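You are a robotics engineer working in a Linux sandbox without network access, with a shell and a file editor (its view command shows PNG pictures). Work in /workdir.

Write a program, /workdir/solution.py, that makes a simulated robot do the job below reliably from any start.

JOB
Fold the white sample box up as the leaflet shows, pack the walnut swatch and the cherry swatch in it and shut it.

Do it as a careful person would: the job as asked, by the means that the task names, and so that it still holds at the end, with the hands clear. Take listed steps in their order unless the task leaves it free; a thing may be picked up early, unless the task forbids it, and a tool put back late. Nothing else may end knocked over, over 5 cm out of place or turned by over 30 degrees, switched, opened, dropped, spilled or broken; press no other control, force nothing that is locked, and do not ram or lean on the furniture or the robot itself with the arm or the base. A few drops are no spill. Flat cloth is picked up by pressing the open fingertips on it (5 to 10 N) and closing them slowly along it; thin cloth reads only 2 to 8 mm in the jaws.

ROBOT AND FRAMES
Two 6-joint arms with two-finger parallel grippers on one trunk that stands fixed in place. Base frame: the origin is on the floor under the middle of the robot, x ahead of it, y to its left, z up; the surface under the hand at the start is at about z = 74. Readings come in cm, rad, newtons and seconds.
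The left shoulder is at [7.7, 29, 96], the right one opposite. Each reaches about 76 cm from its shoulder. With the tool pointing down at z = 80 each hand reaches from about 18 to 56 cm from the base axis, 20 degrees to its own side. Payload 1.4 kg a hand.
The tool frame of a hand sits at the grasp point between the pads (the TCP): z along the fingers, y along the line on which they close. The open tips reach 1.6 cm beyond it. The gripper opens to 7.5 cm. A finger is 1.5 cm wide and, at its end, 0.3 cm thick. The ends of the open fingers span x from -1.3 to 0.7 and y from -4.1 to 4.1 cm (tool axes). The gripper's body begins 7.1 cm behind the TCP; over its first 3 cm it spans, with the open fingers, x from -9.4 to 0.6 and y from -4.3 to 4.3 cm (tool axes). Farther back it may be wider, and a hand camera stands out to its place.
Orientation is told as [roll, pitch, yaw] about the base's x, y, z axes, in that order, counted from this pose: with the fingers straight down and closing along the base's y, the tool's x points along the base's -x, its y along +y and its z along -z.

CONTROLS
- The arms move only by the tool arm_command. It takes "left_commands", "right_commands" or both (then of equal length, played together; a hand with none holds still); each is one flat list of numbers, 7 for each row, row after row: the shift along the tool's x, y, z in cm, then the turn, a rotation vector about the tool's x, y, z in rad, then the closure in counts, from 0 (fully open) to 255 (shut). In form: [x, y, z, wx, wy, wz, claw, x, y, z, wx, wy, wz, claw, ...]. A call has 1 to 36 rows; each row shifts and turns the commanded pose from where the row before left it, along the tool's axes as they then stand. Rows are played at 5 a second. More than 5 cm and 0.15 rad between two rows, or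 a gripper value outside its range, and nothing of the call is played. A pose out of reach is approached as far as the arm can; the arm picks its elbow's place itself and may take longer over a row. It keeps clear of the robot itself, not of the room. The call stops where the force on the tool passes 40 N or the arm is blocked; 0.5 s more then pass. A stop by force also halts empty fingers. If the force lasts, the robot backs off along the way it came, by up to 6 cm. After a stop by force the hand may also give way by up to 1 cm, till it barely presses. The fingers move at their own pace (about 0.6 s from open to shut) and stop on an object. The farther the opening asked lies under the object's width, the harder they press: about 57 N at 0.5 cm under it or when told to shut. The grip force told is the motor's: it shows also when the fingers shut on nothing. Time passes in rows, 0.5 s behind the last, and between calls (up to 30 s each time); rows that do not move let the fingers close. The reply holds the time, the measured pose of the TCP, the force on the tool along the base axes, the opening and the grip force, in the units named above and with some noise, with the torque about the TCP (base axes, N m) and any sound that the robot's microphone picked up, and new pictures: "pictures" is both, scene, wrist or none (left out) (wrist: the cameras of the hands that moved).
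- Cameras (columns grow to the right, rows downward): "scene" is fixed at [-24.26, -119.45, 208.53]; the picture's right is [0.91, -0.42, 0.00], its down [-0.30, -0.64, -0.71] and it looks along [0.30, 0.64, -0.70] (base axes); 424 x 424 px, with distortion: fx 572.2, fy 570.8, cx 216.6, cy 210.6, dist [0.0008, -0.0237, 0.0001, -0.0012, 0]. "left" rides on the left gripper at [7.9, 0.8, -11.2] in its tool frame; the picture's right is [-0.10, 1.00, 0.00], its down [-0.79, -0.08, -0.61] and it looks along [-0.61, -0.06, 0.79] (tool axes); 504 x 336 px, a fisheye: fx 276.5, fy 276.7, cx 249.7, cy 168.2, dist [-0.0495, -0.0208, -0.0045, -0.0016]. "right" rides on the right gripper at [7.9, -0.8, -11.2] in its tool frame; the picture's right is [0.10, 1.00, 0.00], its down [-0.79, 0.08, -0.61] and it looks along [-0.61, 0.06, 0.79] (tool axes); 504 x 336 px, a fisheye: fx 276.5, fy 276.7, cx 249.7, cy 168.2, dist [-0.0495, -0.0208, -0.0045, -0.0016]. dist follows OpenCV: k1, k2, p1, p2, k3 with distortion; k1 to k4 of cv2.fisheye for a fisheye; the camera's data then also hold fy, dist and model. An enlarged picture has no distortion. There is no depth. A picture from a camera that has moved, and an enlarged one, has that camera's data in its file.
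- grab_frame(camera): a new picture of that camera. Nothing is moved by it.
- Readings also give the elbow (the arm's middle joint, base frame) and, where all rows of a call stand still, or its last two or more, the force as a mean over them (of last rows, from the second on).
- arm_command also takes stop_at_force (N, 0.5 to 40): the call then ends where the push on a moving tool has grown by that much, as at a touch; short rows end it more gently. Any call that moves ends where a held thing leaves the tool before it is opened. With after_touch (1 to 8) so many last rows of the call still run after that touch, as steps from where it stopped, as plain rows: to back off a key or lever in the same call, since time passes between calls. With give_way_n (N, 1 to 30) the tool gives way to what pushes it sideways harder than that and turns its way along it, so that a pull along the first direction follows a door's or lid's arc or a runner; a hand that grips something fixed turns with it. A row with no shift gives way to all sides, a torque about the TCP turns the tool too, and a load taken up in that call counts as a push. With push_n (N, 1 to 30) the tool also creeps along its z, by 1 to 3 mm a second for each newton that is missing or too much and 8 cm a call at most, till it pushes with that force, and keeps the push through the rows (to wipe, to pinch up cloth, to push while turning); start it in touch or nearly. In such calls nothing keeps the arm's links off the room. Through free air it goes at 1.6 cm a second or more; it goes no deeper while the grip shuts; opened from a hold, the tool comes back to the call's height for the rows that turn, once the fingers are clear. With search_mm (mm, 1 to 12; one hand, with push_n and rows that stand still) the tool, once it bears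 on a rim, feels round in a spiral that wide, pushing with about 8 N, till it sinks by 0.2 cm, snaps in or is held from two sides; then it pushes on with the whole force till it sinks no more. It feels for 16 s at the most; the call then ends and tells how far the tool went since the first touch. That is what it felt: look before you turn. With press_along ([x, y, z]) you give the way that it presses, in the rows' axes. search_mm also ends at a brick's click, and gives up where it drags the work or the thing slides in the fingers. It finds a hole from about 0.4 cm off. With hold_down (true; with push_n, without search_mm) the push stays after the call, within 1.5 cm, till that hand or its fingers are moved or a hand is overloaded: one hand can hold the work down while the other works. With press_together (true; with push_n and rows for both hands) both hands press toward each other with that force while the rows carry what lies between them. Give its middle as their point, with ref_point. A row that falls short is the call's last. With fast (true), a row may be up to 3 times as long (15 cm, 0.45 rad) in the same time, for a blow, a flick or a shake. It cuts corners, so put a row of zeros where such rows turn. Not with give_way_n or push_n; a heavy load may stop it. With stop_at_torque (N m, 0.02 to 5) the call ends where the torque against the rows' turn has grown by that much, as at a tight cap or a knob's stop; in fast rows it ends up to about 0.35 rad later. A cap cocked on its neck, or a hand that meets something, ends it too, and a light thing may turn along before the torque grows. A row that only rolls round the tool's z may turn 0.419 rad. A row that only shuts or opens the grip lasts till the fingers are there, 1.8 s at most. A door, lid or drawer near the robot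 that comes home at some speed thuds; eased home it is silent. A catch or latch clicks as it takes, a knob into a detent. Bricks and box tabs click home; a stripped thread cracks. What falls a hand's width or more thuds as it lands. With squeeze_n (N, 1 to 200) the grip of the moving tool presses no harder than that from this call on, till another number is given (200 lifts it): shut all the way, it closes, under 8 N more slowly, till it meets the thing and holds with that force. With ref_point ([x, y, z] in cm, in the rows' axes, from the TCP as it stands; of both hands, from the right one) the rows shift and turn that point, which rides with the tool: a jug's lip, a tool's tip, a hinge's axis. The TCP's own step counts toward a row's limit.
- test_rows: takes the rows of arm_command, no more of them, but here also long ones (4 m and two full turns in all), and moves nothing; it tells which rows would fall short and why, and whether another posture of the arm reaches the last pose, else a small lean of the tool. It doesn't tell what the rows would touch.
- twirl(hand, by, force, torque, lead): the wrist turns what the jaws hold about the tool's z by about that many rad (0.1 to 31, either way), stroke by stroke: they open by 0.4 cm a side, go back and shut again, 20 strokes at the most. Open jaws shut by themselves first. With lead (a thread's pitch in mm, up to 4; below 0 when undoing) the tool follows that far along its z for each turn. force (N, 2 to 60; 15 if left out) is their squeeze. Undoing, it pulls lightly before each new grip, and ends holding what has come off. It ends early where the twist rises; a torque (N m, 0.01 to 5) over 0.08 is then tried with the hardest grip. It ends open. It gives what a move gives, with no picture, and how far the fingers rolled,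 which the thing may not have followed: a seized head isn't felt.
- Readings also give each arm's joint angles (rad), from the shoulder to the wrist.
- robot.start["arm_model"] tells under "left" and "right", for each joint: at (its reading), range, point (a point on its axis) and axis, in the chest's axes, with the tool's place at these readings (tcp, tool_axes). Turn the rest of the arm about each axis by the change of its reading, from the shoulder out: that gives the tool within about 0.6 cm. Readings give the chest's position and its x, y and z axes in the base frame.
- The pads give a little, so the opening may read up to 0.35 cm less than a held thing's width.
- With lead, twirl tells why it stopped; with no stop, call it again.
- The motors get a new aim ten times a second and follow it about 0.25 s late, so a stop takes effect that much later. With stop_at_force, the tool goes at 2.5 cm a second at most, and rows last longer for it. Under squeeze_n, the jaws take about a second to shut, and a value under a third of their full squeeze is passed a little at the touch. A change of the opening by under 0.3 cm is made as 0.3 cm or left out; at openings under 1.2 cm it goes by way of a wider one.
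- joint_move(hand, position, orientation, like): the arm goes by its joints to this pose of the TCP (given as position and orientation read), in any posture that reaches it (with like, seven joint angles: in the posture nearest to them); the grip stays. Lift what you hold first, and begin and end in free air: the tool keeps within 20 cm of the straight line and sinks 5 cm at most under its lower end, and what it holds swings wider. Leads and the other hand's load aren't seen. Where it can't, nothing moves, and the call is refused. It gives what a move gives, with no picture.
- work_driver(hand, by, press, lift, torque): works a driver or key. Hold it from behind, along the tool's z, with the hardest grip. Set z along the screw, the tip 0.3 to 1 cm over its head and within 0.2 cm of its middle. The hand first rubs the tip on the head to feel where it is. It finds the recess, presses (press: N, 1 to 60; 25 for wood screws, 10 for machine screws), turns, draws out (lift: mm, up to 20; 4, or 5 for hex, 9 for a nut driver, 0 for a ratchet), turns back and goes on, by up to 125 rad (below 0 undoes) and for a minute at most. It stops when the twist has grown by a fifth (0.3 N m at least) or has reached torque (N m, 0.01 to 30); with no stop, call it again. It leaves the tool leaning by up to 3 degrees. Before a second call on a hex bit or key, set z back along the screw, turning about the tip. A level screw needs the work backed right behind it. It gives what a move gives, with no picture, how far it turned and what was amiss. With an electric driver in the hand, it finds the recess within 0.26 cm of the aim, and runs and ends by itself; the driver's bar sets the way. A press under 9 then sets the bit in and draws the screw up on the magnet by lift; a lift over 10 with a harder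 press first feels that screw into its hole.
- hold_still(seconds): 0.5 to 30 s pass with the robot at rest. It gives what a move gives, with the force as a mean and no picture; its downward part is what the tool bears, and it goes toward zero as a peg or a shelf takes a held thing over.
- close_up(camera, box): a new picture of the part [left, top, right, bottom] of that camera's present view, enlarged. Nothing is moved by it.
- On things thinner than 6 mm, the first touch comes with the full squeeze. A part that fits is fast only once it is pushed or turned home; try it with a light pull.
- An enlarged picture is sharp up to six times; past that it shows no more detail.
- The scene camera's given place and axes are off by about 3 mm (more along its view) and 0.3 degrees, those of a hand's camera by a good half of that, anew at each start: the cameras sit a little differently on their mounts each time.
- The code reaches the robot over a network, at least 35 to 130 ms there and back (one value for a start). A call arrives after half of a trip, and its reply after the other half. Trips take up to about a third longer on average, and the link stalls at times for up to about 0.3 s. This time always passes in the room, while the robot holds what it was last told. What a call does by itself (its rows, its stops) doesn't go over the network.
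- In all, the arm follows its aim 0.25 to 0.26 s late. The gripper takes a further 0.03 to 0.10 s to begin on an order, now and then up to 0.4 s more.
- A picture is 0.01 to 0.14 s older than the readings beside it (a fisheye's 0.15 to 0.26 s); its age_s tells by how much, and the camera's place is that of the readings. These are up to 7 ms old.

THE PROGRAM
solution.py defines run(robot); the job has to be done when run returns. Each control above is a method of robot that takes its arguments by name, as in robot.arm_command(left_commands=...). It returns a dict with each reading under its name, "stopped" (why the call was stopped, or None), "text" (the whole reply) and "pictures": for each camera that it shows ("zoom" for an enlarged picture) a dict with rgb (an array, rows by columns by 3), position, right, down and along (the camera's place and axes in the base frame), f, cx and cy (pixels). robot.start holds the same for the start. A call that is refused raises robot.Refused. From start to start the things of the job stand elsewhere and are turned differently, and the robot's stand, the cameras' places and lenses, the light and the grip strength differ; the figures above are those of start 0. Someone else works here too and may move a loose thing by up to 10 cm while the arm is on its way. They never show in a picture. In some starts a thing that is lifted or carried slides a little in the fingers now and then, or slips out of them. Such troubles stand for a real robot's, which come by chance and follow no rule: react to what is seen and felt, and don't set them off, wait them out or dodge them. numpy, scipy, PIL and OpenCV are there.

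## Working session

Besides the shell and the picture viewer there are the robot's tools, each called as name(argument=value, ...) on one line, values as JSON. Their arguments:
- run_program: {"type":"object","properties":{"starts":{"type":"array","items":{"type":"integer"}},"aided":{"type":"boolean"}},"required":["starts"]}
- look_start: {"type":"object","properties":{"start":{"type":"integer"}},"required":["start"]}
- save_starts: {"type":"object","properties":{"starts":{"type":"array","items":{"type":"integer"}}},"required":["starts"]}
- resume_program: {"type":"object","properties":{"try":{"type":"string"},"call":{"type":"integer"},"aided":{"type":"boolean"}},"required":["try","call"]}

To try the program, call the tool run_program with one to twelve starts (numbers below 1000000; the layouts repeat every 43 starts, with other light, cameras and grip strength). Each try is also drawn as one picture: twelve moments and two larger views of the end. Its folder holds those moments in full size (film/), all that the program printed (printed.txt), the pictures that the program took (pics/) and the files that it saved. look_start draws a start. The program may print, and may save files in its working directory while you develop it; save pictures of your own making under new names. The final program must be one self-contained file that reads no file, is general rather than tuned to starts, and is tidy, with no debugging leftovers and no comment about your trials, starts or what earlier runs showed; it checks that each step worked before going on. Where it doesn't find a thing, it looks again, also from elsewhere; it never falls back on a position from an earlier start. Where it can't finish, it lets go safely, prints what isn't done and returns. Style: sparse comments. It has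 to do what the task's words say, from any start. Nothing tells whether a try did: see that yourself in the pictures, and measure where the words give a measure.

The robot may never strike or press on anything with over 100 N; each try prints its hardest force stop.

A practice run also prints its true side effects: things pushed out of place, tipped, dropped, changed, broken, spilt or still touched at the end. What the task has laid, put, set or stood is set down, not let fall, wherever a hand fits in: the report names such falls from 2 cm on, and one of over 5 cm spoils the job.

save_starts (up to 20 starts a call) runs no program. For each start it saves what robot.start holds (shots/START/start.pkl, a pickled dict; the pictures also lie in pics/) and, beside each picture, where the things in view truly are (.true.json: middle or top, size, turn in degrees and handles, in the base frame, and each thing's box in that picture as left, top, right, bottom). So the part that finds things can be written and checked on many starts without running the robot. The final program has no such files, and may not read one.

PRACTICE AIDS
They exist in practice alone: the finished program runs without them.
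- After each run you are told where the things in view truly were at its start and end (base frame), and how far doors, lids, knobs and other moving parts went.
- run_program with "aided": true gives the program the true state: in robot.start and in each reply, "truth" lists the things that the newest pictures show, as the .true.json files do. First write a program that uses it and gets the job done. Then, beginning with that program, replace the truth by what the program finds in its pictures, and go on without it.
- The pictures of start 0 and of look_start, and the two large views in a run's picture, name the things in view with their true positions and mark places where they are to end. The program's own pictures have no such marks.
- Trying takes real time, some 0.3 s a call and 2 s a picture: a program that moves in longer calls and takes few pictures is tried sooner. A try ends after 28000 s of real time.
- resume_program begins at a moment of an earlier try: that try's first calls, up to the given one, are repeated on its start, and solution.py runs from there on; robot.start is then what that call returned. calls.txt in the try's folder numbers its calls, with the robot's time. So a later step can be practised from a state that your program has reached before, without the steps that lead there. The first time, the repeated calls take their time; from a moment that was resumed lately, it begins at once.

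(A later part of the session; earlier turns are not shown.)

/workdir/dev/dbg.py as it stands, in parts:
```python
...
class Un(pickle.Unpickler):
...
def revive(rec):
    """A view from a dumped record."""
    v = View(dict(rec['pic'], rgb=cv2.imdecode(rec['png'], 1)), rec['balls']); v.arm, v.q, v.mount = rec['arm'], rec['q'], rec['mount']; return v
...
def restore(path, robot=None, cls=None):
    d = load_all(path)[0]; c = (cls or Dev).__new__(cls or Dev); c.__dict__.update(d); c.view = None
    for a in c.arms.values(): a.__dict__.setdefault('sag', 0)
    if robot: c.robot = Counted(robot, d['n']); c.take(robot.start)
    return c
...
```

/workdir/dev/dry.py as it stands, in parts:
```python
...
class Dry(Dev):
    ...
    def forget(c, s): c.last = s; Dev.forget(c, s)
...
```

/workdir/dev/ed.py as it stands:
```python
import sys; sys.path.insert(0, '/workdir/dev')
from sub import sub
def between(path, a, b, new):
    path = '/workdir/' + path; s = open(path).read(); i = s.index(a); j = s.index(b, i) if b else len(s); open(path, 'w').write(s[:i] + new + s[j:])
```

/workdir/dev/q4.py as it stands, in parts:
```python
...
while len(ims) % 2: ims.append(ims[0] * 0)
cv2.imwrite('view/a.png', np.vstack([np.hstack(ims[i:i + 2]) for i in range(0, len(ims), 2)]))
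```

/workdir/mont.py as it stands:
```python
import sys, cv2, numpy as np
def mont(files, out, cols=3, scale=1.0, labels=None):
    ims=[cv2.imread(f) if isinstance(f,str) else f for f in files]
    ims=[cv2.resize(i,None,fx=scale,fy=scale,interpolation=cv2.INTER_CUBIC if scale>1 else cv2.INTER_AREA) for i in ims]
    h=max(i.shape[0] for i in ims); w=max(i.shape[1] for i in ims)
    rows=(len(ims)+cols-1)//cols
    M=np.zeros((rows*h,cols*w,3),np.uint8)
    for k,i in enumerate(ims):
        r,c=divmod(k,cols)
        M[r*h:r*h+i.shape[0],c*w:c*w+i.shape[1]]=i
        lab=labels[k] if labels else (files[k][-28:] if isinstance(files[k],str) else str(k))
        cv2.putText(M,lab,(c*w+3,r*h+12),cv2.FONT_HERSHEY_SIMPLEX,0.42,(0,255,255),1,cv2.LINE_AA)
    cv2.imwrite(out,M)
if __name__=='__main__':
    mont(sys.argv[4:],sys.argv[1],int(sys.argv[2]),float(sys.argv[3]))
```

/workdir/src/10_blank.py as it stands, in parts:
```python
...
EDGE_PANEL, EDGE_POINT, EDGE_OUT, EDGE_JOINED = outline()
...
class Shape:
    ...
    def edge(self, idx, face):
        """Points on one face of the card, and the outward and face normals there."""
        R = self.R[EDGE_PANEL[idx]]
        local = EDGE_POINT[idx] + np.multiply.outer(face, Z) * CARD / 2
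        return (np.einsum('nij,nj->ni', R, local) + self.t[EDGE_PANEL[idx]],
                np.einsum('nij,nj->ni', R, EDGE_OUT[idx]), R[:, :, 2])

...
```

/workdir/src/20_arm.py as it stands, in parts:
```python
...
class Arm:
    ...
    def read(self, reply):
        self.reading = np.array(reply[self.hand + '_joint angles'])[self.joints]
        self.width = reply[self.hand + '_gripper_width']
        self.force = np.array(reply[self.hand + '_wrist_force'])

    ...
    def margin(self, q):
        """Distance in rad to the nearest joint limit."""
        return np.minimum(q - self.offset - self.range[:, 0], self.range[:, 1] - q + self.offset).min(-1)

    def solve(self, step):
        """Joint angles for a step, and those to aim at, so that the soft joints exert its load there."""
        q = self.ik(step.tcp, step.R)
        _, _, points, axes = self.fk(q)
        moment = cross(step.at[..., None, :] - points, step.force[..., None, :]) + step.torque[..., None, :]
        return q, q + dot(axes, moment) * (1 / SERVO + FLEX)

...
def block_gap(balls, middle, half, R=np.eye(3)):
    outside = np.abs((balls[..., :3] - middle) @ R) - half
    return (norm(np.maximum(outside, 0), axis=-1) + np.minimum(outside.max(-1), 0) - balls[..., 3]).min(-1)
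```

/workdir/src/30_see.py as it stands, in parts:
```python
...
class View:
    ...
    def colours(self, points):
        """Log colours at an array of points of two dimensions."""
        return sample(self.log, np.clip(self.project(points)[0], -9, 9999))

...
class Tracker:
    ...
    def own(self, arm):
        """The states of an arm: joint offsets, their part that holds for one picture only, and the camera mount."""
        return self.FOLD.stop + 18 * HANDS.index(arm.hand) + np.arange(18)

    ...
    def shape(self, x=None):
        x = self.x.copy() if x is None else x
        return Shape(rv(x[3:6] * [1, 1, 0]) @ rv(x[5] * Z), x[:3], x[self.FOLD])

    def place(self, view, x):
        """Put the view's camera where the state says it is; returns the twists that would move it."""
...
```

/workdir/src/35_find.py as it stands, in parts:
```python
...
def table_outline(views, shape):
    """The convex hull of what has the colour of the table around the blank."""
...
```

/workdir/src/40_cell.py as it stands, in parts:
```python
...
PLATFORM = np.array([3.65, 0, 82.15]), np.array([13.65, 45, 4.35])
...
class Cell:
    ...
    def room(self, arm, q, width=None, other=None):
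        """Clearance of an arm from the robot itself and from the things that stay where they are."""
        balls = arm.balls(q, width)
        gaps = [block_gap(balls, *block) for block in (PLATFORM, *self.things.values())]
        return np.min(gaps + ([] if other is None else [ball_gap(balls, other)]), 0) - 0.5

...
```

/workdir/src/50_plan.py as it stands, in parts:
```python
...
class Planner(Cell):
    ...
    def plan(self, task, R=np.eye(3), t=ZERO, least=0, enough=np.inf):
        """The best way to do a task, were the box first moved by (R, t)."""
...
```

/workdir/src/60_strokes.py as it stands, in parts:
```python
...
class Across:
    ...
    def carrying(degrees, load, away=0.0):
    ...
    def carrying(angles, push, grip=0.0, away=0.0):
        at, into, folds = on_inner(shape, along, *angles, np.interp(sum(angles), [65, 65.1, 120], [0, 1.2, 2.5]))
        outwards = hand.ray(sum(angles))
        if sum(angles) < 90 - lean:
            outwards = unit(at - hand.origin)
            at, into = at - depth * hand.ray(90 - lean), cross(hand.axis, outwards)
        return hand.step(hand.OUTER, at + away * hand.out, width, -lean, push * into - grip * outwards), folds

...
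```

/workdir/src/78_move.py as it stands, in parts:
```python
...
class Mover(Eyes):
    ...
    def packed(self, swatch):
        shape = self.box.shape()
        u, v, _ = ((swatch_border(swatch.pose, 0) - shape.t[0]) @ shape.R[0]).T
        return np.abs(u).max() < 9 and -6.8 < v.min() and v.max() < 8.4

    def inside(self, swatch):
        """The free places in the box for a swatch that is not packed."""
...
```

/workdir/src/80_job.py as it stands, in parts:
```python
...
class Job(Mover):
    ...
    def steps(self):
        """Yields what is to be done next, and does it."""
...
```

```bash
cd /workdir; cat dev/env.py; cat src/30_see.py; grep -h '^survey' runs/06[789]_*/log.txt runs/07*/log.txt | sed 's/\[array.*//' | cut -c1-150 | wc -l; for d in runs/06[78]_* runs/071_*; do echo -n "$d "; grep -h '^survey' $d/log.txt | sed 's/\[array.*//; s/.*leaflet//' ; done
```

```text
import glob, json
for f in sorted(glob.glob('/workdir/src/[0-8]*.py')) + ['/workdir/dev/dbg.py']: exec(compile(open(f).read(), f, 'exec'))
from mont import mont
def loadpic(png):
    d=json.load(open(png[:-4]+'.json')); d={k:(np.array(v) if isinstance(v,list) else v) for k,v in d.items()}
    d['rgb']=cv2.imread(png)[...,::-1].copy(); return d
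def truths(s):
    d=json.load(open(glob.glob(f'/workdir/shots/{s}/pics/*scene.true.json')[0])); d=d if isinstance(d,list) else d['things']
    return {t['name']:t for t in d}
def unfish(pic, f=117.):
    K=np.array([[pic['f'],0,pic['cx']],[0,pic['fy'],pic['cy']],[0,0,1.]]); P=np.array([[f,0,252],[0,f,252],[0,0,1.]])
    m=cv2.fisheye.initUndistortRectifyMap(K,np.array(pic['dist'],float),np.eye(3),P,(504,504),cv2.CV_32FC1)
    return dict(pic,rgb=cv2.remap(pic['rgb'],*m,cv2.INTER_LINEAR),f=f,cx=252,cy=252)
# Pictures

class View:
    """An undistorted picture with its camera; what the robot itself hides is blanked out."""

    def __init__(self, picture, balls):
        self.rgb, self.f = picture['rgb'], picture['f']
        self.centre = np.array([picture['cx'], picture['cy']])
        self.eye = np.array(picture['position'], float)
        self.M = np.array([picture['right'], picture['down'], picture['along']], float).T
        soft = cv2.GaussianBlur(self.rgb, (0, 0), 1.5).astype(np.float32)
        top, low = soft.max(2), soft.min(2)
        dark = ((top < 0.45 * np.percentile(top, 90)) & (top - low < 0.25 * top + 6)).astype(np.uint8)
        square = np.ones((7, 7), np.uint8)
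        dark = cv2.morphologyEx(dark, cv2.MORPH_OPEN, square)
        self.rays = unit(np.dstack([*(np.indices(top.shape)[::-1] - self.centre[:, None, None]), np.full(top.shape, self.f)]))
        for *middle, radius in balls:
            local = (middle - self.eye) @ self.M
            dark |= self.rays @ local > np.sqrt(max(local @ local - radius ** 2, 0))
        parts = cv2.connectedComponents(np.pad(cv2.dilate(dark, square), 1, constant_values=1))[1]
        self.log = cv2.GaussianBlur(np.log(self.rgb.astype(np.float32) + 8), (0, 0), 0.7)
        lines = cv2.morphologyEx(self.log[..., 1], cv2.MORPH_BLACKHAT, np.ones((5, 5)))
        self.log[parts[1:-1, 1:-1] == parts[0, 0]] = np.nan
        self.tone = self.log[..., 2] - self.log[..., 0] - 0.6 * lines  # high on card, low on wood and on cut edges

    def blank_out(self, middle, half, R):
        corners, depth = self.project(middle + (np.array(list(product((-1, 1), repeat=3))) * (half + 0.4)) @ R.T)
        if depth.min() > 2:
            for image in (self.log, self.tone):
                cv2.fillConvexPoly(image, cv2.convexHull(corners.astype(np.int32)), [np.nan] * 3)

    def colours(self, points):
        """Log colours at an array of points of two dimensions."""
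        return sample(self.log, np.clip(self.project(points)[0], -9, 9999))

    def project(self, points):
        local = (points - self.eye) @ self.M
        return self.f * local[..., :2] / np.maximum(local[..., 2:], 1e-3) + self.centre, local[..., 2]

    def slope(self, points, normals):
        """How far each point's image moves along its normal, per cm that the point moves."""
        local = (points - self.eye) @ self.M
        depth = np.maximum(local[:, 2:], 1e-3)
        return np.column_stack([normals, -np.sum(normals * local[:, :2] / depth, 1)]) @ self.M.T * self.f / depth

    def borders(self, shape):
        """Border samples that show in the picture: index, point, pixel and the normal towards the brown side."""
        idx, face, brown = shape.seen(self.eye, 0.7 / self.f)
        P, out, up = shape.edge(idx, face)
        uv, depth = self.project(P)
        normal = unit(self.project(P + 0.05 * cross(up, out))[0] - uv)[:, ::-1] * [1, -1]
        normal *= np.sign(dot(normal, self.project(P + 0.05 * brown)[0] - uv))[:, None]
        ok = (depth > 4) & (uv > 3).all(1) & (uv < np.array(self.rgb.shape[1::-1]) - 3).all(1)
        return idx[ok], P[ok], uv[ok], normal[ok]

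    def edges(self, uv, normal, reach):
        """Offset and strength of the likeliest fall from light to dark along each normal."""
        steps = np.arange(-np.ceil(reach.max()) - 1.5, np.ceil(reach.max()) + 1.6, 0.5)
        line = sample(self.tone, uv[:, None] + steps[None, :, None] * normal[:, None])
        fall = np.nan_to_num(line[:, :-4] - line[:, 4:])
        before, here, after, steps = fall[:, :-2], fall[:, 1:-1], fall[:, 2:], steps[3:-3]
        peak = (here >= before) & (here > after) & (before > 0) & (after > 0) & (np.abs(steps) <= reach[:, None])
        score = np.where(peak, np.minimum(here, 0.2) * np.exp(-0.5 * (steps / reach[:, None]) ** 2), 0)
        best = np.arange(len(uv)), score.argmax(1)
        bend = np.minimum(before[best] - 2 * here[best] + after[best], -1e-6)
        return steps[best[1]] + 0.25 * (before[best] - after[best]) / bend, score[best] / 0.2


def sample(image, uv):
    return cv2.remap(image, np.asarray(uv, np.float32), None, cv2.INTER_LINEAR, borderValue=[np.nan] * 4)


class Tracker:
    """Kalman filter over the box's place, its creases, and each arm's joint offsets and camera mount."""
    SHIFT, TURN, FOLD = slice(0, 3), slice(3, 6), slice(6, 6 + len(NAMES))
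    last = None  # the joint angles of the last picture

    def __init__(self, table):
        self.x = np.zeros(self.FOLD.stop + 36)
        self.x[2] = table
        arm = np.r_[rad([1, 1, 1, 1.5, 1.5, 2]), np.zeros(6), [0.15] * 3, rad([0.2] * 3)]
        self.C = np.diag(np.r_[2, 2, 0.2, 0, 0, 0.1, np.zeros(len(NAMES)), arm, arm] ** 2)

    def own(self, arm):
        """The states of an arm: joint offsets, their part that holds for one picture only, and the camera mount."""
        return self.FOLD.stop + 18 * HANDS.index(arm.hand) + np.arange(18)

    def doubt(self, index, sigma, value=None):
        """Forget what is known of these states."""
        self.C[index, :], self.C[:, index] = 0, 0
        where = np.arange(len(self.x))[index]
        self.C[where, where] = np.square(sigma)
        if value is not None:
            self.x[index] = value

    @property
    def pose(self):
        return np.array([*self.x[:2], deg(self.x[5])])

    def put(self, pose, shift, degrees):
        self.doubt([0, 1, 5], [shift, shift, rad(degrees)], [*pose[:2], rad(pose[2])])

    def may_have_moved(self, shift, degrees):
        self.C[[0, 1, 5], [0, 1, 5]] += np.square([shift, shift, rad(degrees)])

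    def expect(self, folds, sigma):
        for name, degrees in folds.items():
            self.doubt(self.FOLD.start + NAMES.index(name), rad(sigma), rad(degrees))

    def angle(self, name):
        return deg(self.x[self.FOLD][NAMES.index(name)])

    def shape(self, x=None):
        x = self.x.copy() if x is None else x
        return Shape(rv(x[3:6] * [1, 1, 0]) @ rv(x[5] * Z), x[:3], x[self.FOLD])

    def place(self, view, x):
        """Put the view's camera where the state says it is; returns the twists that would move it."""
        own = x[self.own(view.arm)]
        p, R, points, axes = view.arm.fk(view.q + own[:6] + own[6:12])
        view.eye, view.M = p + R @ (view.mount[0] + own[12:15]), R @ rv(own[15:]) @ view.mount[1]
        joints = np.column_stack([axes, cross(points, axes)])
        return np.vstack([joints, joints, np.column_stack([np.zeros((3, 3)), R.T]),
                          np.column_stack([R.T, cross(view.eye, R.T)])])

    def jacobian(self, view, x, shape, idx, P, normal):
        twists = np.zeros((len(x), 6))
        twists[self.own(view.arm)] = -self.place(view, x)
        twists[self.SHIFT, 3:] = np.eye(3)
        twists[self.TURN] = np.column_stack([np.eye(3), cross(x[:3], np.eye(3))])
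        hinges = np.einsum('nij,nj->ni', shape.R, HINGE)
        twists[self.FOLD] = np.column_stack([hinges, cross(np.einsum('nij,nj->ni', shape.R, CREASE) + shape.t, hinges)])
        slope = view.slope(P, normal)
        J = np.column_stack([cross(P, slope), slope]) @ twists.T
        J[:, self.FOLD] *= CARRIED[:, EDGE_PANEL[idx]].T
        return J, norm(slope, axis=1)

    def fitted(self, view, folds={}, pose=None, sigma=5):
        """A copy that has started from a guess and matched the blank's borders to a hand's picture.

        Its found and missed count the border samples in sight that the picture does and does not bear out.
        """
        new = deepcopy(self)
        if not np.array_equal(view.q, self.last):
            new.doubt(self.own(view.arm)[6:12], rad(0.25), 0)
        new.expect(folds, sigma)
        new.last = view.q
        if pose is not None:
            new.put(pose, 0.7, 2)
        new.found = new.missed = 0
        x, C = new.x.copy(), new.C
        for share in (1, 0.7, 0.45, 0.25, 0.12, 0.05, 0, 0):
            shape = self.shape(x)
            self.place(view, x)
            idx, P, uv, normal = view.borders(shape)
            if len(idx) < 10:
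                return new
            J, scale = self.jacobian(view, x, shape, idx, P, normal)
            noise = np.hypot(0.4, 0.05 * scale)
            wide = np.sqrt(np.sum(J @ (share ** 2 * new.C + C * (share < 0.3)) * J, 1))
            reach = np.minimum(2.5 * wide + 4 * noise, 45)
            offset, strength = view.edges(uv, normal, reach)
            rest, spread = offset, np.maximum(reach / 4, noise)
            for _ in range(4):
                weight = (strength > 0.25) / (8 * spread ** 2 + 8 * rest ** 2)
                A = J.T @ (weight[:, None] * J)
                C = new.C @ np.linalg.inv(np.eye(len(x)) + A @ new.C)
                step = new.x - x + C @ (J.T @ (weight * offset) + A @ (x - new.x))
                rest = offset - J @ step
            x = x + step
        new.x, new.C = x, (C + C.T) / 2
        matched = ((strength > 0.25) & (np.abs(rest) < 2.5 * noise))[np.isfinite(sample(view.tone, uv[None])[0])]
        new.found, new.missed = matched.sum(), (~matched).sum()
        return new


30
runs/067_start1  [60.58 23.   13.51] 0.84 table [ 13. -41.] [89. 75.] 
runs/067_start11  [66.58 29.    5.97] 0.73 table [ 25. -52.] [89. 75.] 
runs/067_start2  [ 68.17  15.   -12.88] 0.80 table [ 20. -56.] [89. 75.] 
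runs/067_start3  [72.58 12.58 11.31] 0.87 table [ 25. -56.] [89. 75.] 
runs/067_start4  [54.58 27.    0.  ] 0.80 table [ 15. -51.] [88. 75.] 
runs/067_start9  [74.17 -0.58 -2.2 ] 0.80 table [ 24. -61.] [89. 75.] 
runs/068_start0  [58.58 21.42  5.97] 0.81 table [ 15. -45.] [82. 75.] 
runs/068_start10  [58.   18.58 11.31] 0.80 table [ 17. -59.] [89. 75.] 
runs/068_start12  [ 58.    20.   -11.31] 0.80 table [ 11. -50.] [84. 75.] 
runs/068_start13  [54.58 20.58 -3.77] 0.88 table [ 16. -41.] [89. 75.] 
runs/068_start14  [48.58 33.   13.51] 0.82 table [  5. -45.] [84. 75.] 
runs/068_start15  [74.75 21.58  3.77] 0.72 table [ 30. -53.] [89. 75.] 
runs/068_start16  [65.58 13.   -1.57] 0.80 table [ 15. -57.] [89. 75.] 
runs/068_start17  [57.   25.   -3.77] 0.79 table [ 16. -45.] [84. 75.] 
runs/068_start5  [57.58 23.58  1.57] 0.83 table [  9. -40.] [88. 75.] 
runs/068_start6  [72.   15.42 -3.14] 0.74 table [ 25. -46.] [89. 75.] 
runs/068_start7  [69.   21.   16.65] 0.79 table [ 23. -50.] [89. 75.] 
runs/068_start8  [ 64.58   5.58 -13.51] 0.86 table [ 20. -63.] [89. 75.] 
runs/071_start18  [53.58 29.17  1.57] 0.78 table [ 12. -46.] [88. 75.] 
runs/071_start19  [56.   15.    3.77] 0.85 table [ 12. -56.] [89. 75.] 
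runs/071_start20  [67.   22.58 -5.97] 0.78 table [ 22. -47.] [89. 75.] 
runs/071_start21  [56.17  9.    7.54] 0.87 table [ 13. -50.] [88. 75.] 
runs/071_start22  [64.42  8.   -1.57] 0.86 table [ 17. -54.] [89. 75.] 
runs/071_start23  [61.42 15.    1.57] 0.83 table [ 21. -45.] [89. 75.] 
runs/071_start24  [75. 12.  0.] 0.77 table [ 26. -27.] [74. 44.] 
runs/071_start25  [57.   18.   -9.11] 0.82 table [  9. -55.] [82. 75.] 
runs/071_start26  [62.58 21.42  8.17] 0.81 table [ 17. -56.] [89. 75.] 
runs/071_start27  [54.   33.58  7.54] 0.78 table [ 12. -45.] [89. 75.] 
runs/071_start28  [56.   24.42 -3.14] 0.47 table [ 18. -43.] [89. 75.] 
runs/071_start29  [64.   24.42  4.4 ] 0.79 table [ 16. -45.] [89. 75.] 
```

```bash
cd /workdir; cat > dev/t1.py <<'E'
exec(open('dev/env.py').read())
import sys
def survey_views(run):
    recs=[]
    with open(f'runs/{run}/looks.pkl','rb') as f:
        while f.peek(1):
            r=Un(f).load()
            if not r.get('survey'): break
            recs.append(r)
    c=restore(sorted(glob.glob(f'runs/{run}/st/*.pkl'),key=lambda p:int(p.split('/')[-1][:-4]))[0]) if glob.glob(f'runs/{run}/st/*.pkl') else None
    views=[revive(r) for r in recs]
    if c: box=c.box
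    else:
        with open(f'runs/{run}/looks.pkl','rb') as f:
            while True:
                r=Un(f).load()
                if 'got' in r: box=r['box']; break
    for v in views: box.place(v, box.x*~np.isin(np.arange(len(box.x)), box.own(v.arm)[6:12]))
    return views,box
def ortho(view,z):
    grid=np.stack(np.meshgrid(np.arange(5.,90,.5),np.arange(-75.,76,.5),[z]),-1)[:,:,0]
    return np.nan_to_num(np.exp(view.colours(grid))-8).clip(0,255).astype(np.uint8)[::-1,::-1,::-1].transpose(1,0,2).copy()
E
cat > /tmp/a.py <<'E'
exec(open('dev/t1.py').read())
rows=[]
for run in sys.argv[1:]:
    views,box=survey_views(run); shape=box.shape()
    grid = np.stack(np.meshgrid(np.arange(5., 90,.5), np.arange(-75., 76,.5), [shape.t[0, 2]]), -1)[:, :, 0]
    points, out, _ = shape.edge(np.flatnonzero(~EDGE_JOINED), 0)
    a=[];b=[]
    for view in views[:4]:
        beside = view.colours((points + 1.5 * out)[None])[0]; beside = beside[np.isfinite(beside[:, 0])]
        wood = np.median(beside, 0); print(run,wood,len(beside))
        red, green, blue = np.moveaxis(view.colours(grid) - wood, -1, 0)
        alike = (np.abs(red - blue) < 0.4 * (wood[0] - wood[2])) & (np.abs(red - green) < 0.1) & (green > -0.7)
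        a.append(ortho(view,shape.t[0,2])); b.append(np.dstack([255*m[::-1,::-1].T for m in ((np.abs(red - blue) < 0.4 * (wood[0] - wood[2])),(np.abs(red - green) < 0.1),(green > -0.7))]).astype(np.uint8))
    rows+= [np.hstack(a),np.hstack(b)]
cv2.imwrite('view/a.png',np.vstack(rows))
E
export OMP_NUM_THREADS=1 OPENBLAS_NUM_THREADS=1; python3 - 071_start24 071_start28 < /tmp/a.py
```

```text
071_start24 [5.22 5.19 5.04] 487
071_start24 [5.39 5.39 5.23] 487
071_start24 [5.31 5.29 5.1 ] 214
071_start24 [5.24 5.22 5.05] 438
071_start28 [5.44 5.32 5.1 ] 487
071_start28 [5.2  5.13 4.95] 407
071_start28 [5.18 5.1  4.89] 396
071_start28 [5.45 5.31 5.06] 117
```

View /workdir/view/a.png

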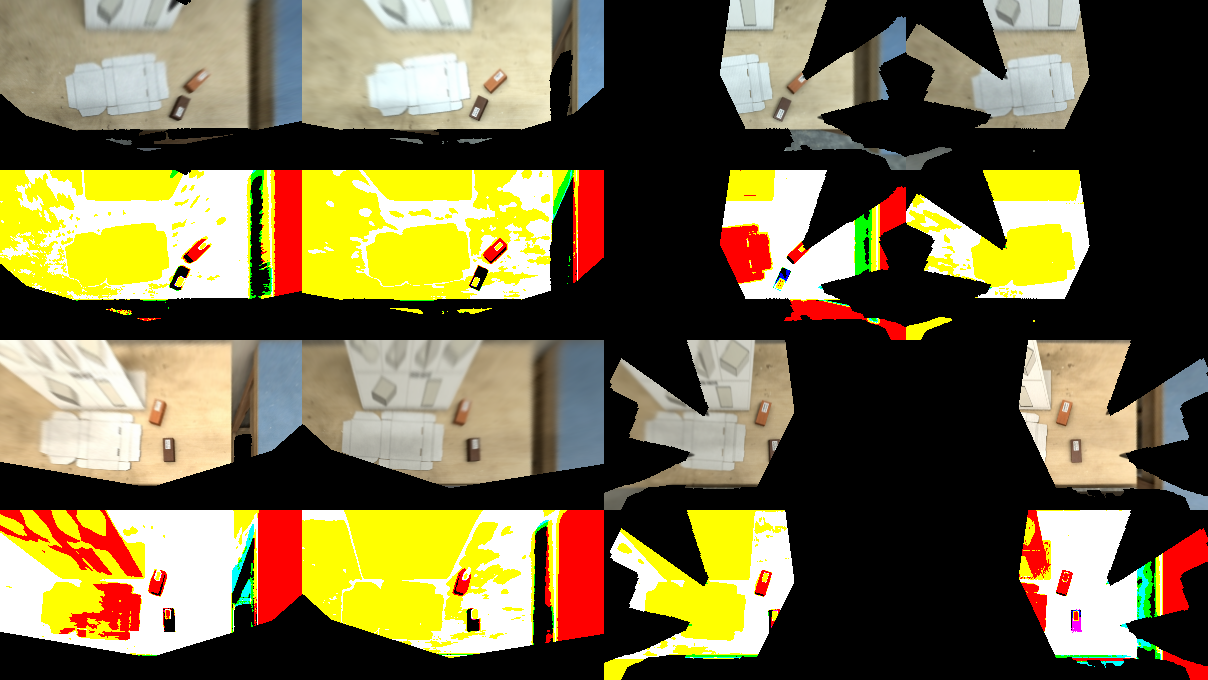

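```bash
cd /workdir; cat > /tmp/e.py <<'E'
exec(open('/workdir/dev/ed.py').read())
between('src/35_find.py', "        beside = view.colours((points + 1.5 * out)[None])[0]", "            votes +=", '''        card, beside = view.colours(points + np.multiply.outer([-2, 3], out))
        if np.isfinite(card + beside)[:, 0].sum() > 40:
            wood = np.nanmedian(beside, 0)
            red, green, blue = np.moveaxis(view.colours(grid) - wood, -1, 0)
            browner = (red - blue) / ((wood - np.nanmedian(card, 0)) @ [1, 0, -1])
            alike = (np.abs(browner - 0.2) < 0.65) & (np.abs(red - green) < 0.1) & (green > -0.7)
''')
E
python3 /tmp/e.py; sed -n '/^def table_outline/,/^def likeliest/p' src/35_find.py
cat > /tmp/a.py <<'E'
exec(open('dev/t1.py').read())
ims=[]
for d in sorted(glob.glob('runs/06[78]_*')+glob.glob('runs/071_*')):
    run=d[5:]
    views,box=survey_views(run); shape=box.shape()
    top=table_outline(views,shape)
    im=np.max([ortho(v,shape.t[0,2]) for v in views if v.arm.hand=='right'][:1],0)
    P=top[0]; px=np.column_stack([(75.5-P[:,1])*2,(89.5-P[:,0])*2]).astype(np.int32)
    cv2.polylines(im,[px],True,(0,255,0),1); cv2.putText(im,run[4:],(2,12),0,0.4,(0,0,255))
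    ims.append(im)
cv2.imwrite('view/a.png',np.vstack([np.hstack(ims[i:i+5]) for i in range(0,30,5)]))
E
export OMP_NUM_THREADS=1 OPENBLAS_NUM_THREADS=1; python3 - < /tmp/a.py
```

```text
def table_outline(views, shape):
    """The convex hull of what has the colour of the table around the blank."""
    grid = np.stack(np.meshgrid(np.arange(5., 90), np.arange(-75., 76), [shape.t[0, 2]]), -1)[:, :, 0]
    points, out, _ = shape.edge(np.flatnonzero(~EDGE_JOINED), 0)
    votes = np.zeros(grid.shape[:2])
    for view in views:
        card, beside = view.colours(points + np.multiply.outer([-2, 3], out))
        if np.isfinite(card + beside)[:, 0].sum() > 40:
            wood = np.nanmedian(beside, 0)
            red, green, blue = np.moveaxis(view.colours(grid) - wood, -1, 0)
            browner = (red - blue) / ((wood - np.nanmedian(card, 0)) @ [1, 0, -1])
            alike = (np.abs(browner - 0.2) < 0.65) & (np.abs(red - green) < 0.1) & (green > -0.7)
            votes += np.where(np.isnan(red), 0, alike - 0.6) / norm(grid - view.eye, axis=2) ** 3
    wood = votes > 0
    wood |= shape.gap(with_radii(grid[:, :, None], 0)) < 2
    _, parts = cv2.connectedComponents(cv2.morphologyEx(wood.astype(np.uint8), cv2.MORPH_OPEN, np.ones((7, 7))))
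    middle = parts[np.unravel_index(norm(grid - shape.t[0], axis=2).argmin(), wood.shape)]
    return borders(cv2.convexHull(grid[parts == middle][:, :2].astype(np.float32))[:, 0])


def likeliest(misfit, guesses, random):
```

View /workdir/view/a.png

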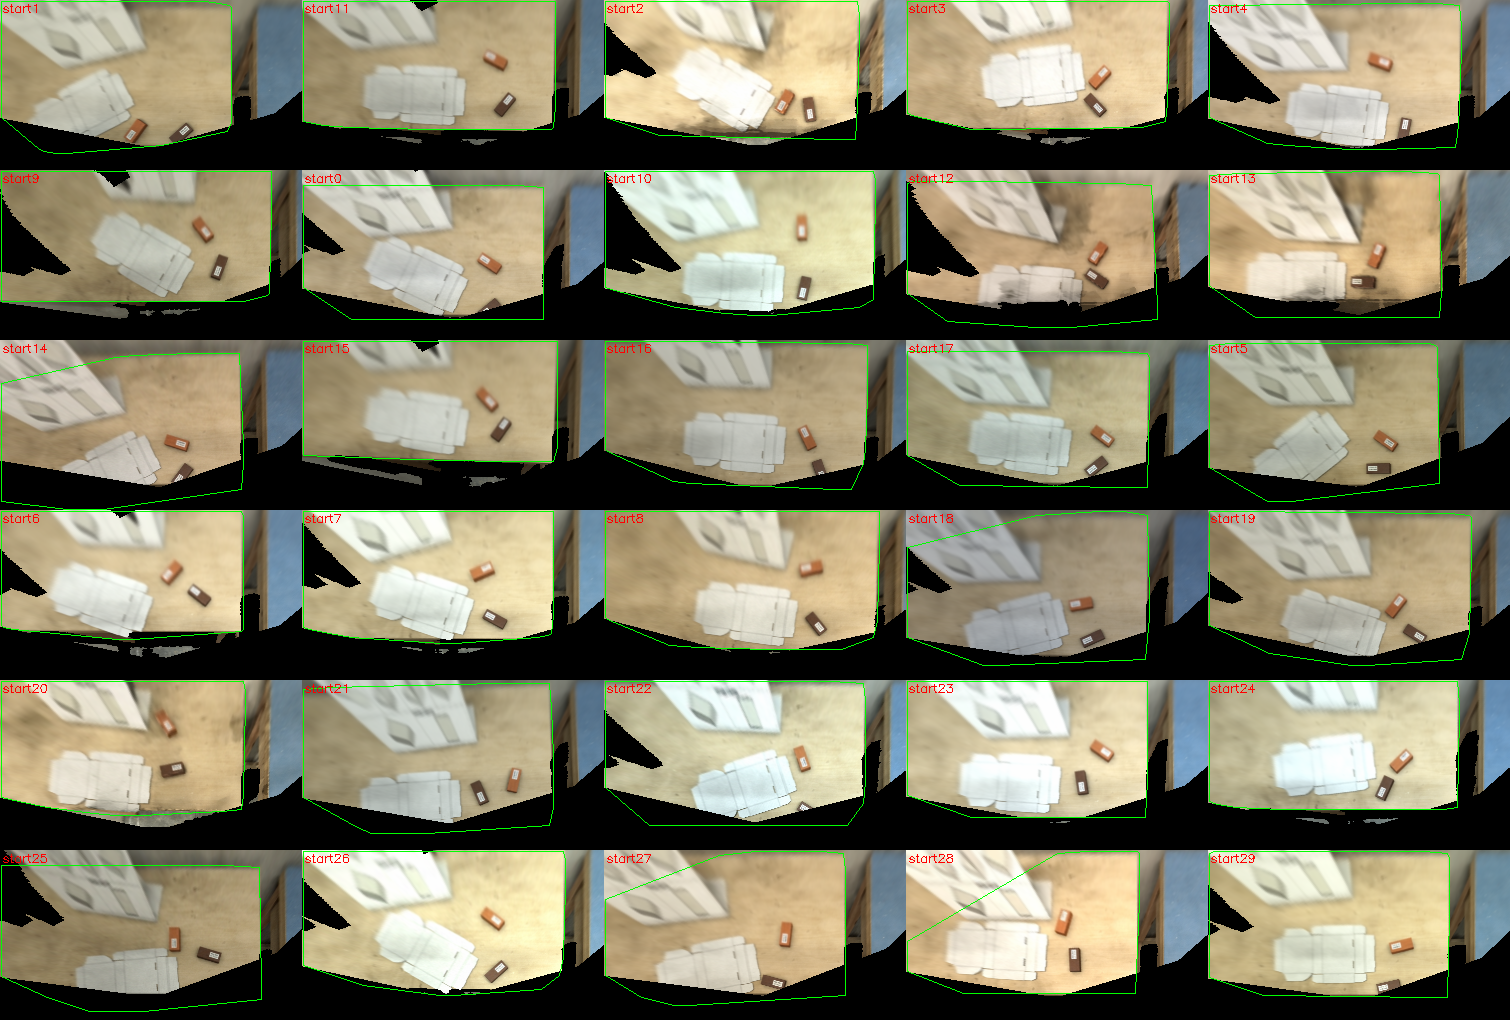

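```bash
cd /workdir; sed -n '/^def carry/,/^def /p' src/60_strokes.py; cat src/20_arm.py; ls runs/071_start28/st | sort -n | tail -18 | tr '\n' ' '
```

```text
def carry(shape, swatch, goal, body, flip, along, lean):
    steps = grasp(swatch.pose, swatch.floor, 6.5, 7.2, body, along, *lean) + grasp(*goal, 5.8, flip, along, *lean)
    return [(step, {}) for step in steps]


# The arms

SERVO = np.array([80, 80, 80, 10, 10, 10]) * 100.0  # N cm per rad
FLEX = rad([0.12, 0.05, 0.05, 0.3, 0.35, 0.5]) / 100  # rad per N cm
FRICTION = rad([0.2, 0.7, 0.45, 0.2, 0.35, 0.25])  # by which a moving joint trails its aim
OPEN = 7.5
TIP = np.array([0.15, 0, 1.6])
WRIST = np.array([-4.4, 0, -16.62])
LINKS = [3.8] * 3 + [4.3] * 7 + [4.5]  # radii of the balls from the wrist to the elbow


def hand_balls():
    """Balls (x, y, z, r) that cover the shut hand in its tool frame, and the finger that each moves with."""
    balls = []
    for s in (-1, 1):
        for t in np.linspace(0, 1, 6):
            balls.append((0.4 + 0.3 * t, s * (0.1 + 1.5 * t), 1.3 - 6.4 * t, 0.35 + 0.7 * t, s))
            balls.append((-0.2 - 6.7 * t, s * (0.1 + 1.8 * t), 1.3 - 5.9 * t, 0.35 + 0.8 * t, s))
    balls += [(x, y, -6.9, 1.1, 0) for x in (-9.2, -4.4, 0.4) for y in (-5.7, -1.9, 1.9, 5.7)]
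    balls += [(-4.4, 0, z, 3.0, 0) for z in (-11, -14, -16.5)]
    balls += [(3.5, 0, -12.2, 1.2, 0), (6.3, 0, -12.2, 1.2, 0), (9.3, 0, -11.9, 2.3, 0)]
    return np.array(balls)


HAND = hand_balls()
FINGERS = HAND[:, 4] != 0
ZERO = np.zeros(3)


class Step(namedtuple('Step', 'at R point width force torque', defaults=(TIP, OPEN, ZERO, ZERO))):
    """A point of the tool at a place, with the load that the hand exerts there; may hold arrays of them."""

    @property
    def tcp(self):
        return self.at - dot(self.R, self.point[..., None, :])

    def raised(self, height):
        return Step(self.at + height * Z, self.R, self.point, self.width)

    def moved(self, R, t):
        return Step(self.at @ R.T + t, R @ self.R, self.point, self.width, self.force @ R.T, self.torque @ R.T)


def lowest(R):
    """The corner of the fingertip that meets the table first."""
    return TIP - 0.55 * np.clip(R[2, 0] * 10, -1, 1) * U


def with_radii(middles, radii):
    return np.concatenate([middles, np.broadcast_to(np.reshape(radii, (-1, 1)), middles.shape[:-1] + (1,))], -1)


def hand_at(p, R, width):
    local = HAND[:, :3] + np.multiply.outer(np.divide(width, 2), np.outer(HAND[:, 4], V))
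    return with_radii(local @ np.swapaxes(R, -1, -2) + p[..., None, :], HAND[:, 3])


def read_pose(reply, hand):
    R = Rotation.from_euler('xyz', reply[hand + '_orientation']).as_matrix() @ down()
    return np.array(reply[hand + '_position'], float), R


class Arm:
    """Kinematics and state of one arm. Joint angles are true ones: the reading plus self.offset."""

    def __init__(self, start, hand):
        model = start['arm_model'][hand]
        chest, origin = np.array(start['chest axes'], float).T, np.array(start['chest position'], float)
        self.hand = hand
        self.side = 1 if hand == 'left' else -1
        self.joints = [i for i, a in enumerate(model['axis']) if norm(a) > 0.5]
        self.home, self.range = np.array(model['at'])[self.joints], np.array(model['range'])[self.joints]
        self.point = np.array(model['point'])[self.joints] @ chest.T + origin
        self.axis = unit(np.array(model['axis'])[self.joints] @ chest.T)
        self.K = np.array([skew(a) for a in self.axis])
        self.tcp = chest @ model['tcp'] + origin
        self.tool = Rotation.from_matrix(chest @ np.array(model['tool_axes']).T).as_matrix()
        p, R, points, _ = self.fk(np.array([0, 0, 0, 0, np.pi / 2, 0]))
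        self.links = np.diff(np.vstack([points[:4], p + R @ WRIST]) @ [1j, 0, 1])
        self.range[2, 0] = 0.3 - np.angle(self.links[2] / self.links[1])
        self.offset, self.sag, self.load = np.zeros(6), 0, np.zeros((0, 4))
        self.claw, self.holding, self.adrift = 0, None, False
        self.read(start)
        self.aim, self.aim_pose = self.reading, read_pose(start, hand)

    def read(self, reply):
        self.reading = np.array(reply[self.hand + '_joint angles'])[self.joints]
        self.width = reply[self.hand + '_gripper_width']
        self.force = np.array(reply[self.hand + '_wrist_force'])

    @property
    def q(self):
        return self.reading + self.offset - (self.aim - self.reading) * SERVO * FLEX

    def fk(self, q):
        """TCP, tool axes, and a point and the direction of each joint's axis."""
        d = (q - self.home)[..., None, None]
        steps = np.eye(3) + np.sin(d) * self.K + (1 - np.cos(d)) * (self.K @ self.K)
        R, t = np.eye(3), np.zeros(3)
        points, axes = np.empty(q.shape + (3,)), np.empty(q.shape + (3,))
        for i in range(6):
            points[..., i, :], axes[..., i, :] = R @ self.point[i] + t, R @ self.axis[i]
            R = R @ steps[..., i, :, :]
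            t = points[..., i, :] - R @ self.point[i]
        return R @ self.tcp + t, R @ self.tool, points, axes

    def where(self, point=TIP):
        p, R = self.fk(self.q)[:2]
        return p + R @ point

    def ik(self, p, R):
        """Joint angles for a pose, elbow up; a pose out of reach gives a straight elbow."""
        shoulder, upper, lower, last = self.links
        wrist = p + R @ WRIST - self.point[0]
        radial = unit(wrist * [1, 1, 0])
        lateral = cross(Z, radial)
        axis = unit(cross(R[..., 2], lateral))
        pitch = (np.arctan2(dot(axis, radial), axis[..., 2]) + np.pi / 2) % (2 * np.pi)
        span = wrist[..., 2] + 1j * dot(wrist, radial) - shoulder - last * np.exp(1j * pitch)
        cosine = (abs(span) ** 2 - abs(upper) ** 2 - abs(lower) ** 2) / (2 * abs(upper * lower))
        elbow = np.arccos(np.clip(cosine, -1, 1)) - np.angle(lower / upper)
        lift = np.angle(span / (upper + lower * np.exp(1j * elbow)))
        return np.stack([-self.side * np.arctan2(wrist[..., 1], wrist[..., 0]), lift, elbow, pitch - lift - elbow,
                         np.arccos(np.clip(-self.side * dot(R[..., 2], lateral), -1, 1)),
                         self.side * np.arctan2(-dot(R[..., 1], axis), -dot(R[..., 0], axis))], -1)

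    def margin(self, q):
        """Distance in rad to the nearest joint limit."""
        return np.minimum(q - self.offset - self.range[:, 0], self.range[:, 1] - q + self.offset).min(-1)

    def solve(self, step):
        """Joint angles for a step, and those to aim at, so that the soft joints exert its load there."""
        q = self.ik(step.tcp, step.R)
        _, _, points, axes = self.fk(q)
        moment = cross(step.at[..., None, :] - points, step.force[..., None, :]) + step.torque[..., None, :]
        return q, q + dot(axes, moment) * (1 / SERVO + FLEX)

    def path(self, steps, extra=0):
        """Aims and openings for steps, with allowances for the arm's sag and its joints' friction."""
        q, aims = zip(*map(self.solve, steps))
        aims = FRICTION * np.tanh(np.diff([self.q, *q], axis=0) / rad(0.3)) + self.sag + extra + aims
        return [(aim, step.width) for aim, step in zip(aims, steps)]

    def balls(self, q, width=None):
        p, R, points, axes = self.fk(q)
        elbow, wrist, fifth = (points[..., i, :] for i in (2, 3, 4))
        knee = elbow - 5.8 * cross(axes[..., 2, :], unit(wrist - elbow))
        motor = fifth + 3.1 * self.side * axes[..., 4, :]
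        links = np.stack([*np.linspace(wrist, motor, 3), *np.linspace(knee, wrist, 7), elbow], -2)
        load = self.load[:, :3] @ np.swapaxes(R, -1, -2) + p[..., None, :]
        return np.concatenate([hand_at(p, R, self.width if width is None else width),
                               with_radii(links, LINKS), with_radii(load, self.load[:, 3])], -2)


def ball_gap(A, B):
    """Least gap between the balls A (..., n, 4) and the balls B (m, 4)."""
    squares = dot(A[..., :3], A[..., :3])[..., None] + dot(B[:, :3], B[:, :3]) - 2 * A[..., :3] @ B[:, :3].T
    return ((np.sqrt(np.abs(squares)) - B[:, 3]).min(-1) - A[..., 3]).min(-1)


def block_gap(balls, middle, half, R=np.eye(3)):
    outside = np.abs((balls[..., :3] - middle) @ R) - half
    return (norm(np.maximum(outside, 0), axis=-1) + np.minimum(outside.max(-1), 0) - balls[..., 3]).min(-1)


624.pkl 661.pkl 681.pkl 701.pkl 704.pkl 706.pkl 720.pkl 728.pkl 737.pkl 746.pkl 755.pkl 763.pkl 772.pkl 781.pkl 789.pkl 797.pkl 805.pkl 813.pkl 
```

```bash
cd /workdir; sed -n '/^def grasp/,/^def carry/p' src/60_strokes.py; cat > /tmp/a.py <<'E'
exec(open('dev/env.py').read())
for run,n in (('071_start28',720),('071_start21',749)):
    c=restore(f'runs/{run}/st/{n}.pkl'); print(run,c.box.pose, [(s.pose, s.floor) for s in c.swatches])
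    sw=[s for s in c.swatches if not c.packed(s)][0]; goals=c.inside(sw); c.forget(sw); shape=c.box.shape()
    task=carrying(shape,sw,goals); print(c.plan(task))
    for arm in c.arms.values():
        q,aim=arm.solve(task.steps); m=10*arm.margin(q)-0.3
        balls=arm.balls(q,task.steps.width)
        pl=block_gap(balls,*PLATFORM)-0.5; th=np.min([block_gap(balls,*b)-0.3 for b in c.things.values()],0)
        allm=np.minimum(np.minimum(m,pl),th).min(1); allm=np.minimum(allm,task.room)
        for i in np.argsort(-allm)[:5]: print(arm.hand, task.options[i][2:], 'room %.2f'%task.room[i],'joint',m[i].round(1),'plat',pl[i].round(1),'things',th[i].round(1))
E
export OMP_NUM_THREADS=1 OPENBLAS_NUM_THREADS=1; python3 - < /tmp/a.py
```

```text
def grasp(pose, floor, above, opening, body, along, lean, towards):
    """The hand comes down on a swatch, with a finger beside each of its long sides."""
    R = down(pose[2] + body, lean, pose[2] + body + towards)
    at = np.array([*pose[:2], floor + 0.35 + opening / 2 * abs(R[2, 1])]) + along * heading(pose[2] + body)
    return [Step(at + 0.9 * R[:, 2] * [1, 1, 0] + height * Z, R, lowest(R), opening) for height in (above, 2.2, 0)]


def carry(shape, swatch, goal, body, flip, along, lean):
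071_start28 [41.72 -6.9  16.79] [(array([ 35.21, -34.  ,  -2.6 ]), np.float64(73.95440259472547)), (array([ 44.52,  -5.18, 106.78]), np.float64(74.25440259472546))]
Plan(merit=np.float64(0.4294322422545947), arm=<__main__.Arm object at 0x7f02c1436d50>, option=(<__main__.Swatch object at 0x7f02c11a0d70>, (array([ 37.89,  -7.01, 106.79]), np.float64(74.25321499807373), 7), 0, 180, 0, (12, 0)), help=None)
left (0, 180, -2.5, (0, 0)) room 0.98 joint [-3.6 -3.6 -3.6  1.4  2.6  2.9] plat [ 2.3 -0.9 -2.5 13.2 12.8 12.8] things [12.8 10.6  9.6  5.5  1.2  0.3]
left (0, 180, -2.5, (10, 90)) room 0.25 joint [-3.6 -3.6 -3.6  3.3  4.3  4.5] plat [ 2.2 -0.8 -2.3 11.9 11.6 11.6] things [13.9 11.8 10.8  6.5  1.9  0.7]
left (0, 180, -2.5, (10, -90)) room 1.99 joint [-3.6 -3.6 -3.6 -3.6 -0.5  0.1] plat [ 3.  -0.3 -2.  12.1 13.3 13. ] things [12.2  9.9  8.9  5.5  1.3  0.2]
left (0, 180, -2.5, (12, 180)) room 0.36 joint [-3.6 -3.6 -3.6 -3.6 -3.6 -3.6] plat [ 3.9  1.1 -0.5 10.6  8.6  7.6] things [11.6  9.8  9.   5.4  1.6  0.4]
left (0, 180, 2.5, (0, 0)) room 0.24 joint [-3.6 -3.6 -3.6 -3.6 -3.6 -3.6] plat [ 2.1 -0.6 -1.5 11.   9.   8.1] things [10.3  8.2  7.   5.2  1.7  0.9]
right (0, 0, -2.5, (18, -45)) room 0.45 joint [7.4 6.7 6.5 8.  8.  8. ] plat [ 4.7  1.9  1.6 11.1 10.2 10.2] things [19.3 17.1 16.3  6.8  2.2  0.8]
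right (0, 0, 0, (18, -45)) room 0.45 joint [8.4 7.8 7.6 8.6 8.6 8.6] plat [ 6.4  4.3  4.1 10.4  9.5  9.5] things [19.  16.8 16.   6.8  2.2  0.8]
right (0, 180, 2.5, (18, 45)) room 0.45 joint [9.1 9.4 9.2 2.2 2.2 2.2] plat [ 8.2  6.5  6.4 12.7 12.4 12.4] things [20.4 19.3 18.8  6.8  2.2  0.8]
right (0, 180, 0, (18, 45)) room 0.45 joint [8.9 8.2 8.  1.5 1.5 1.5] plat [ 6.2  4.1  3.9 12.  11.7 11.7] things [21.1 19.7 19.1  6.8  2.2  0.8]
right (0, 180, -2.5, (18, 45)) room 0.45 joint [7.8 7.2 6.9 0.9 0.9 0.9] plat [ 4.5  1.7  1.4 11.3 11.  11. ] things [21.9 20.3 19.6  6.8  2.2  0.8]
071_start21 [42.94 -6.53 17.33] [(array([ 39.62, -29.81, -16.46]), np.float64(74.05865629039022)), (array([ 45.73,  -4.83, 109.92]), np.float64(74.36238436586977))]
Plan(merit=np.float64(0.3674763158600481), arm=<__main__.Arm object at 0x7f02c1432fd0>, option=(<__main__.Swatch object at 0x7f02c1437390>, (array([ 39.11,  -6.67, 107.33]), np.float64(74.36110747765233), 7), 0, 180, 0, (0, 0)), help=None)
left (0, 180, -2.5, (0, 0)) room 0.97 joint [-3.5 -3.5 -3.5  0.6  2.   2.3] plat [ 3.   0.6 -0.  14.4 14.  14. ] things [10.2  8.1  7.   5.4  1.1  0.2]
left (0, 180, -2.5, (12, 0)) room 1.37 joint [-3.5 -3.5 -3.5  5.5  6.3  6.5] plat [ 1.6  0.2  0.2 14.1 13.7 13.7] things [11.   8.7  7.6  5.5  1.2  0.3]
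left (0, 180, -2.5, (24, 0)) room 1.08 joint [-3.5 -3.5 -3.5  9.   9.7  9.9] plat [ 0.5  0.4  0.5 13.5 13.2 13.2] things [11.6  9.9  9.1  5.5  1.2  0.2]
left (0, 180, -2.5, (36, 0)) room -2.17 joint [-3.5 -3.5 -3.5 11.9 12.1 12. ] plat [ 0.7  0.9  0.9 13.  12.8 12.8] things [12.6 11.5 10.8  5.6  1.2  0.2]
left (0, 180, 2.5, (36, 0)) room 0.52 joint [-3.5 -3.5 -3.5  9.4  9.9 10. ] plat [ 3.7  3.9  4.  14.4 14.3 14.3] things [9.8 8.8 8.3 5.6 1.4 0.5]
right (0, 180, 2.5, (12, 0)) room 1.37 joint [ 8.3  9.8 10.5  2.7  2.7  2.7] plat [12.5 11.4 11.3 15.5 15.1 15.1] things [16.5 14.9 14.1  5.6  1.3  0.5]
right (0, 0, -2.5, (24, 0)) room 1.25 joint [7.1 6.5 6.3 6.3 6.4 6.4] plat [ 5.4  4.7  4.7 15.3 13.9 13.7] things [16.4 15.1 14.4  5.6  1.3  0.5]
right (0, 0, -2.5, (36, 0)) room 1.09 joint [4.9 4.3 4.2 5.5 5.5 5.5] plat [ 3.4  3.4  3.4 16.  14.7 14.5] things [16.4 15.2 14.5  5.6  1.3  0.5]
right (0, 180, 2.5, (24, 0)) room 1.25 joint [9.1 8.5 8.4 1.5 1.5 1.5] plat [ 9.9  9.5  9.5 15.  14.7 14.7] things [16.4 14.7 13.9  5.6  1.4  0.5]
right (0, 0, 0, (18, -45)) room 0.45 joint [7.5 9.  9.8 8.2 8.2 8.2] plat [11.   9.7  9.6 11.6 10.7 10.7] things [15.9 13.7 12.6  6.8  2.2  0.8]
```

```bash
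cd /workdir; export OMP_NUM_THREADS=1 OPENBLAS_NUM_THREADS=1; python3 - all '071_*' < dev/stats.py 2>&1 | cut -c1-220 | head -150
```

```text
PINCH_UP 57/69 good
     near side l (-5.5,-1,0) 1.50 [0] [14] 19:155!
     far side r (-5.5,-1,0) 1.23 [0] [7] 20:95
     inner r (0,-1,-14) 1.06 [0] [11] 25:57!
     far side l (3,1,0) 1.50 [0] [14] 25:96!
     near side r (-5.5,-1,-14) 1.39 [0] [0] 25:155!
     near side r (-3,-1,-14) 1.49 [0] [14] 25:170!
     near wing l (22.8,1,-14) 1.50 [0] [13] 25:510!
     tuck l (0,1,0) 1.50 [0] [17] 25:643!
     far wing l (24.5,1,-14) 1.27 [0] [16] 25:747!
CARRY_OVER 57/83 good
     near wing r (19.3,1,28,(12,12)) 1.17 [11] [15] 18:449
     far wing l (24.5,1,28,(12,32)) 1.31 [16] [17] 18:590
     near wing r (19.3,1,14,(24,24)) 0.86 [12] [12] 19:519!
     near wing r (22.8,1,28,(24,24)) 1.12 [12] [12] 19:534!
     near wing r (22.8,1,28,(24,24)) 1.09 [12] [12] 19:547!
     near wing r (22.8,1,28,(12,32)) 0.74 [12] [12] 19:570!
     near wing r (21,1,28,(12,32)) 0.56 [12] [93] 19:607!
     far side r (-5.5,-1,14,(12,32)) 1.50 [7] [16] 20:110
     near side r (-5.5,-1,-14,(12,12)) 0.70 [14] [17] 21:148
TURN_EAR 40/47 good
     near front ear r (-1,22) 1.50 [-35, 90] [49, 91] 20:350!
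     near front ear r (-1,22) 1.50 [-27, 88] [52, 89] 23:286
     far back ear l (-1,27) 1.50 [-40, 90] [88, 91] 25:220!
     near front ear r (1,15) 1.43 [-26, 91] [86, 91] 25:248!
     far front ear r (-1,22) 0.72 [-39, 91] [85, 91] 25:276!
     near back ear l (-1,32) 1.10 [-31, 90] [89, 91] 25:318!
     near front ear r (-1,22) 1.50 [-33, 86] [52, 87] 26:304
ROLL_OVER 6/12 good
     front wall r (0,-1,0) 0.93 [47, 34, 16] [90, 72, 107] 18:349!
     front wall r (0,-1,0) 0.97 [49, 37, 14] [52, 52, 63] 19:389
     front wall r (0,-1,0) 0.98 [52, 52, 63] [90, 75, 104] 19:418!
     front wall r (0,-1,0) 0.79 [47, 42, 16] [90, 81, 98] 22:361!
     front wall r (0,-1,0) 1.18 [51, 38, 13] [90, 80, 99] 23:400!
     front wall r (0,-1,0) 0.90 [48, 42, 14] [90, 77, 102] 25:411!
LOCK 9/11 good
     front wall l (0,-1,0) 1.50 [90, 80, 99] [90, 80, 99] 23:436
     front wall r (0,-1,14) 1.47 [90, 77, 102] [89, 95, 84] 25:441!
LIFT 10/12 good
     back wall l (-1,0) 1.31 [0, 0, 50] [8, -2, 50] 22:591
     back wall l (-1,0) 1.31 [0, 0, 54] [11, 0, 54] 25:800!
SWING 10/11 good
     back wall l (0,-90,48,False) 0.73 [11, 0, 54] [33, 0, 54] 25:822!
SHUT 6/9 good
     lid l (3,-90,55,True) 1.01 [33, 0, 50] [88, 95, 85] 22:690!
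     lid l (0,-60,55,True) 0.82 [33, 0, 54] [87, 95, 85] 25:878!
     lid l (3,-90,55,True) 0.80 [33, 0, 54] [88, 95, 85] 27:749!
```

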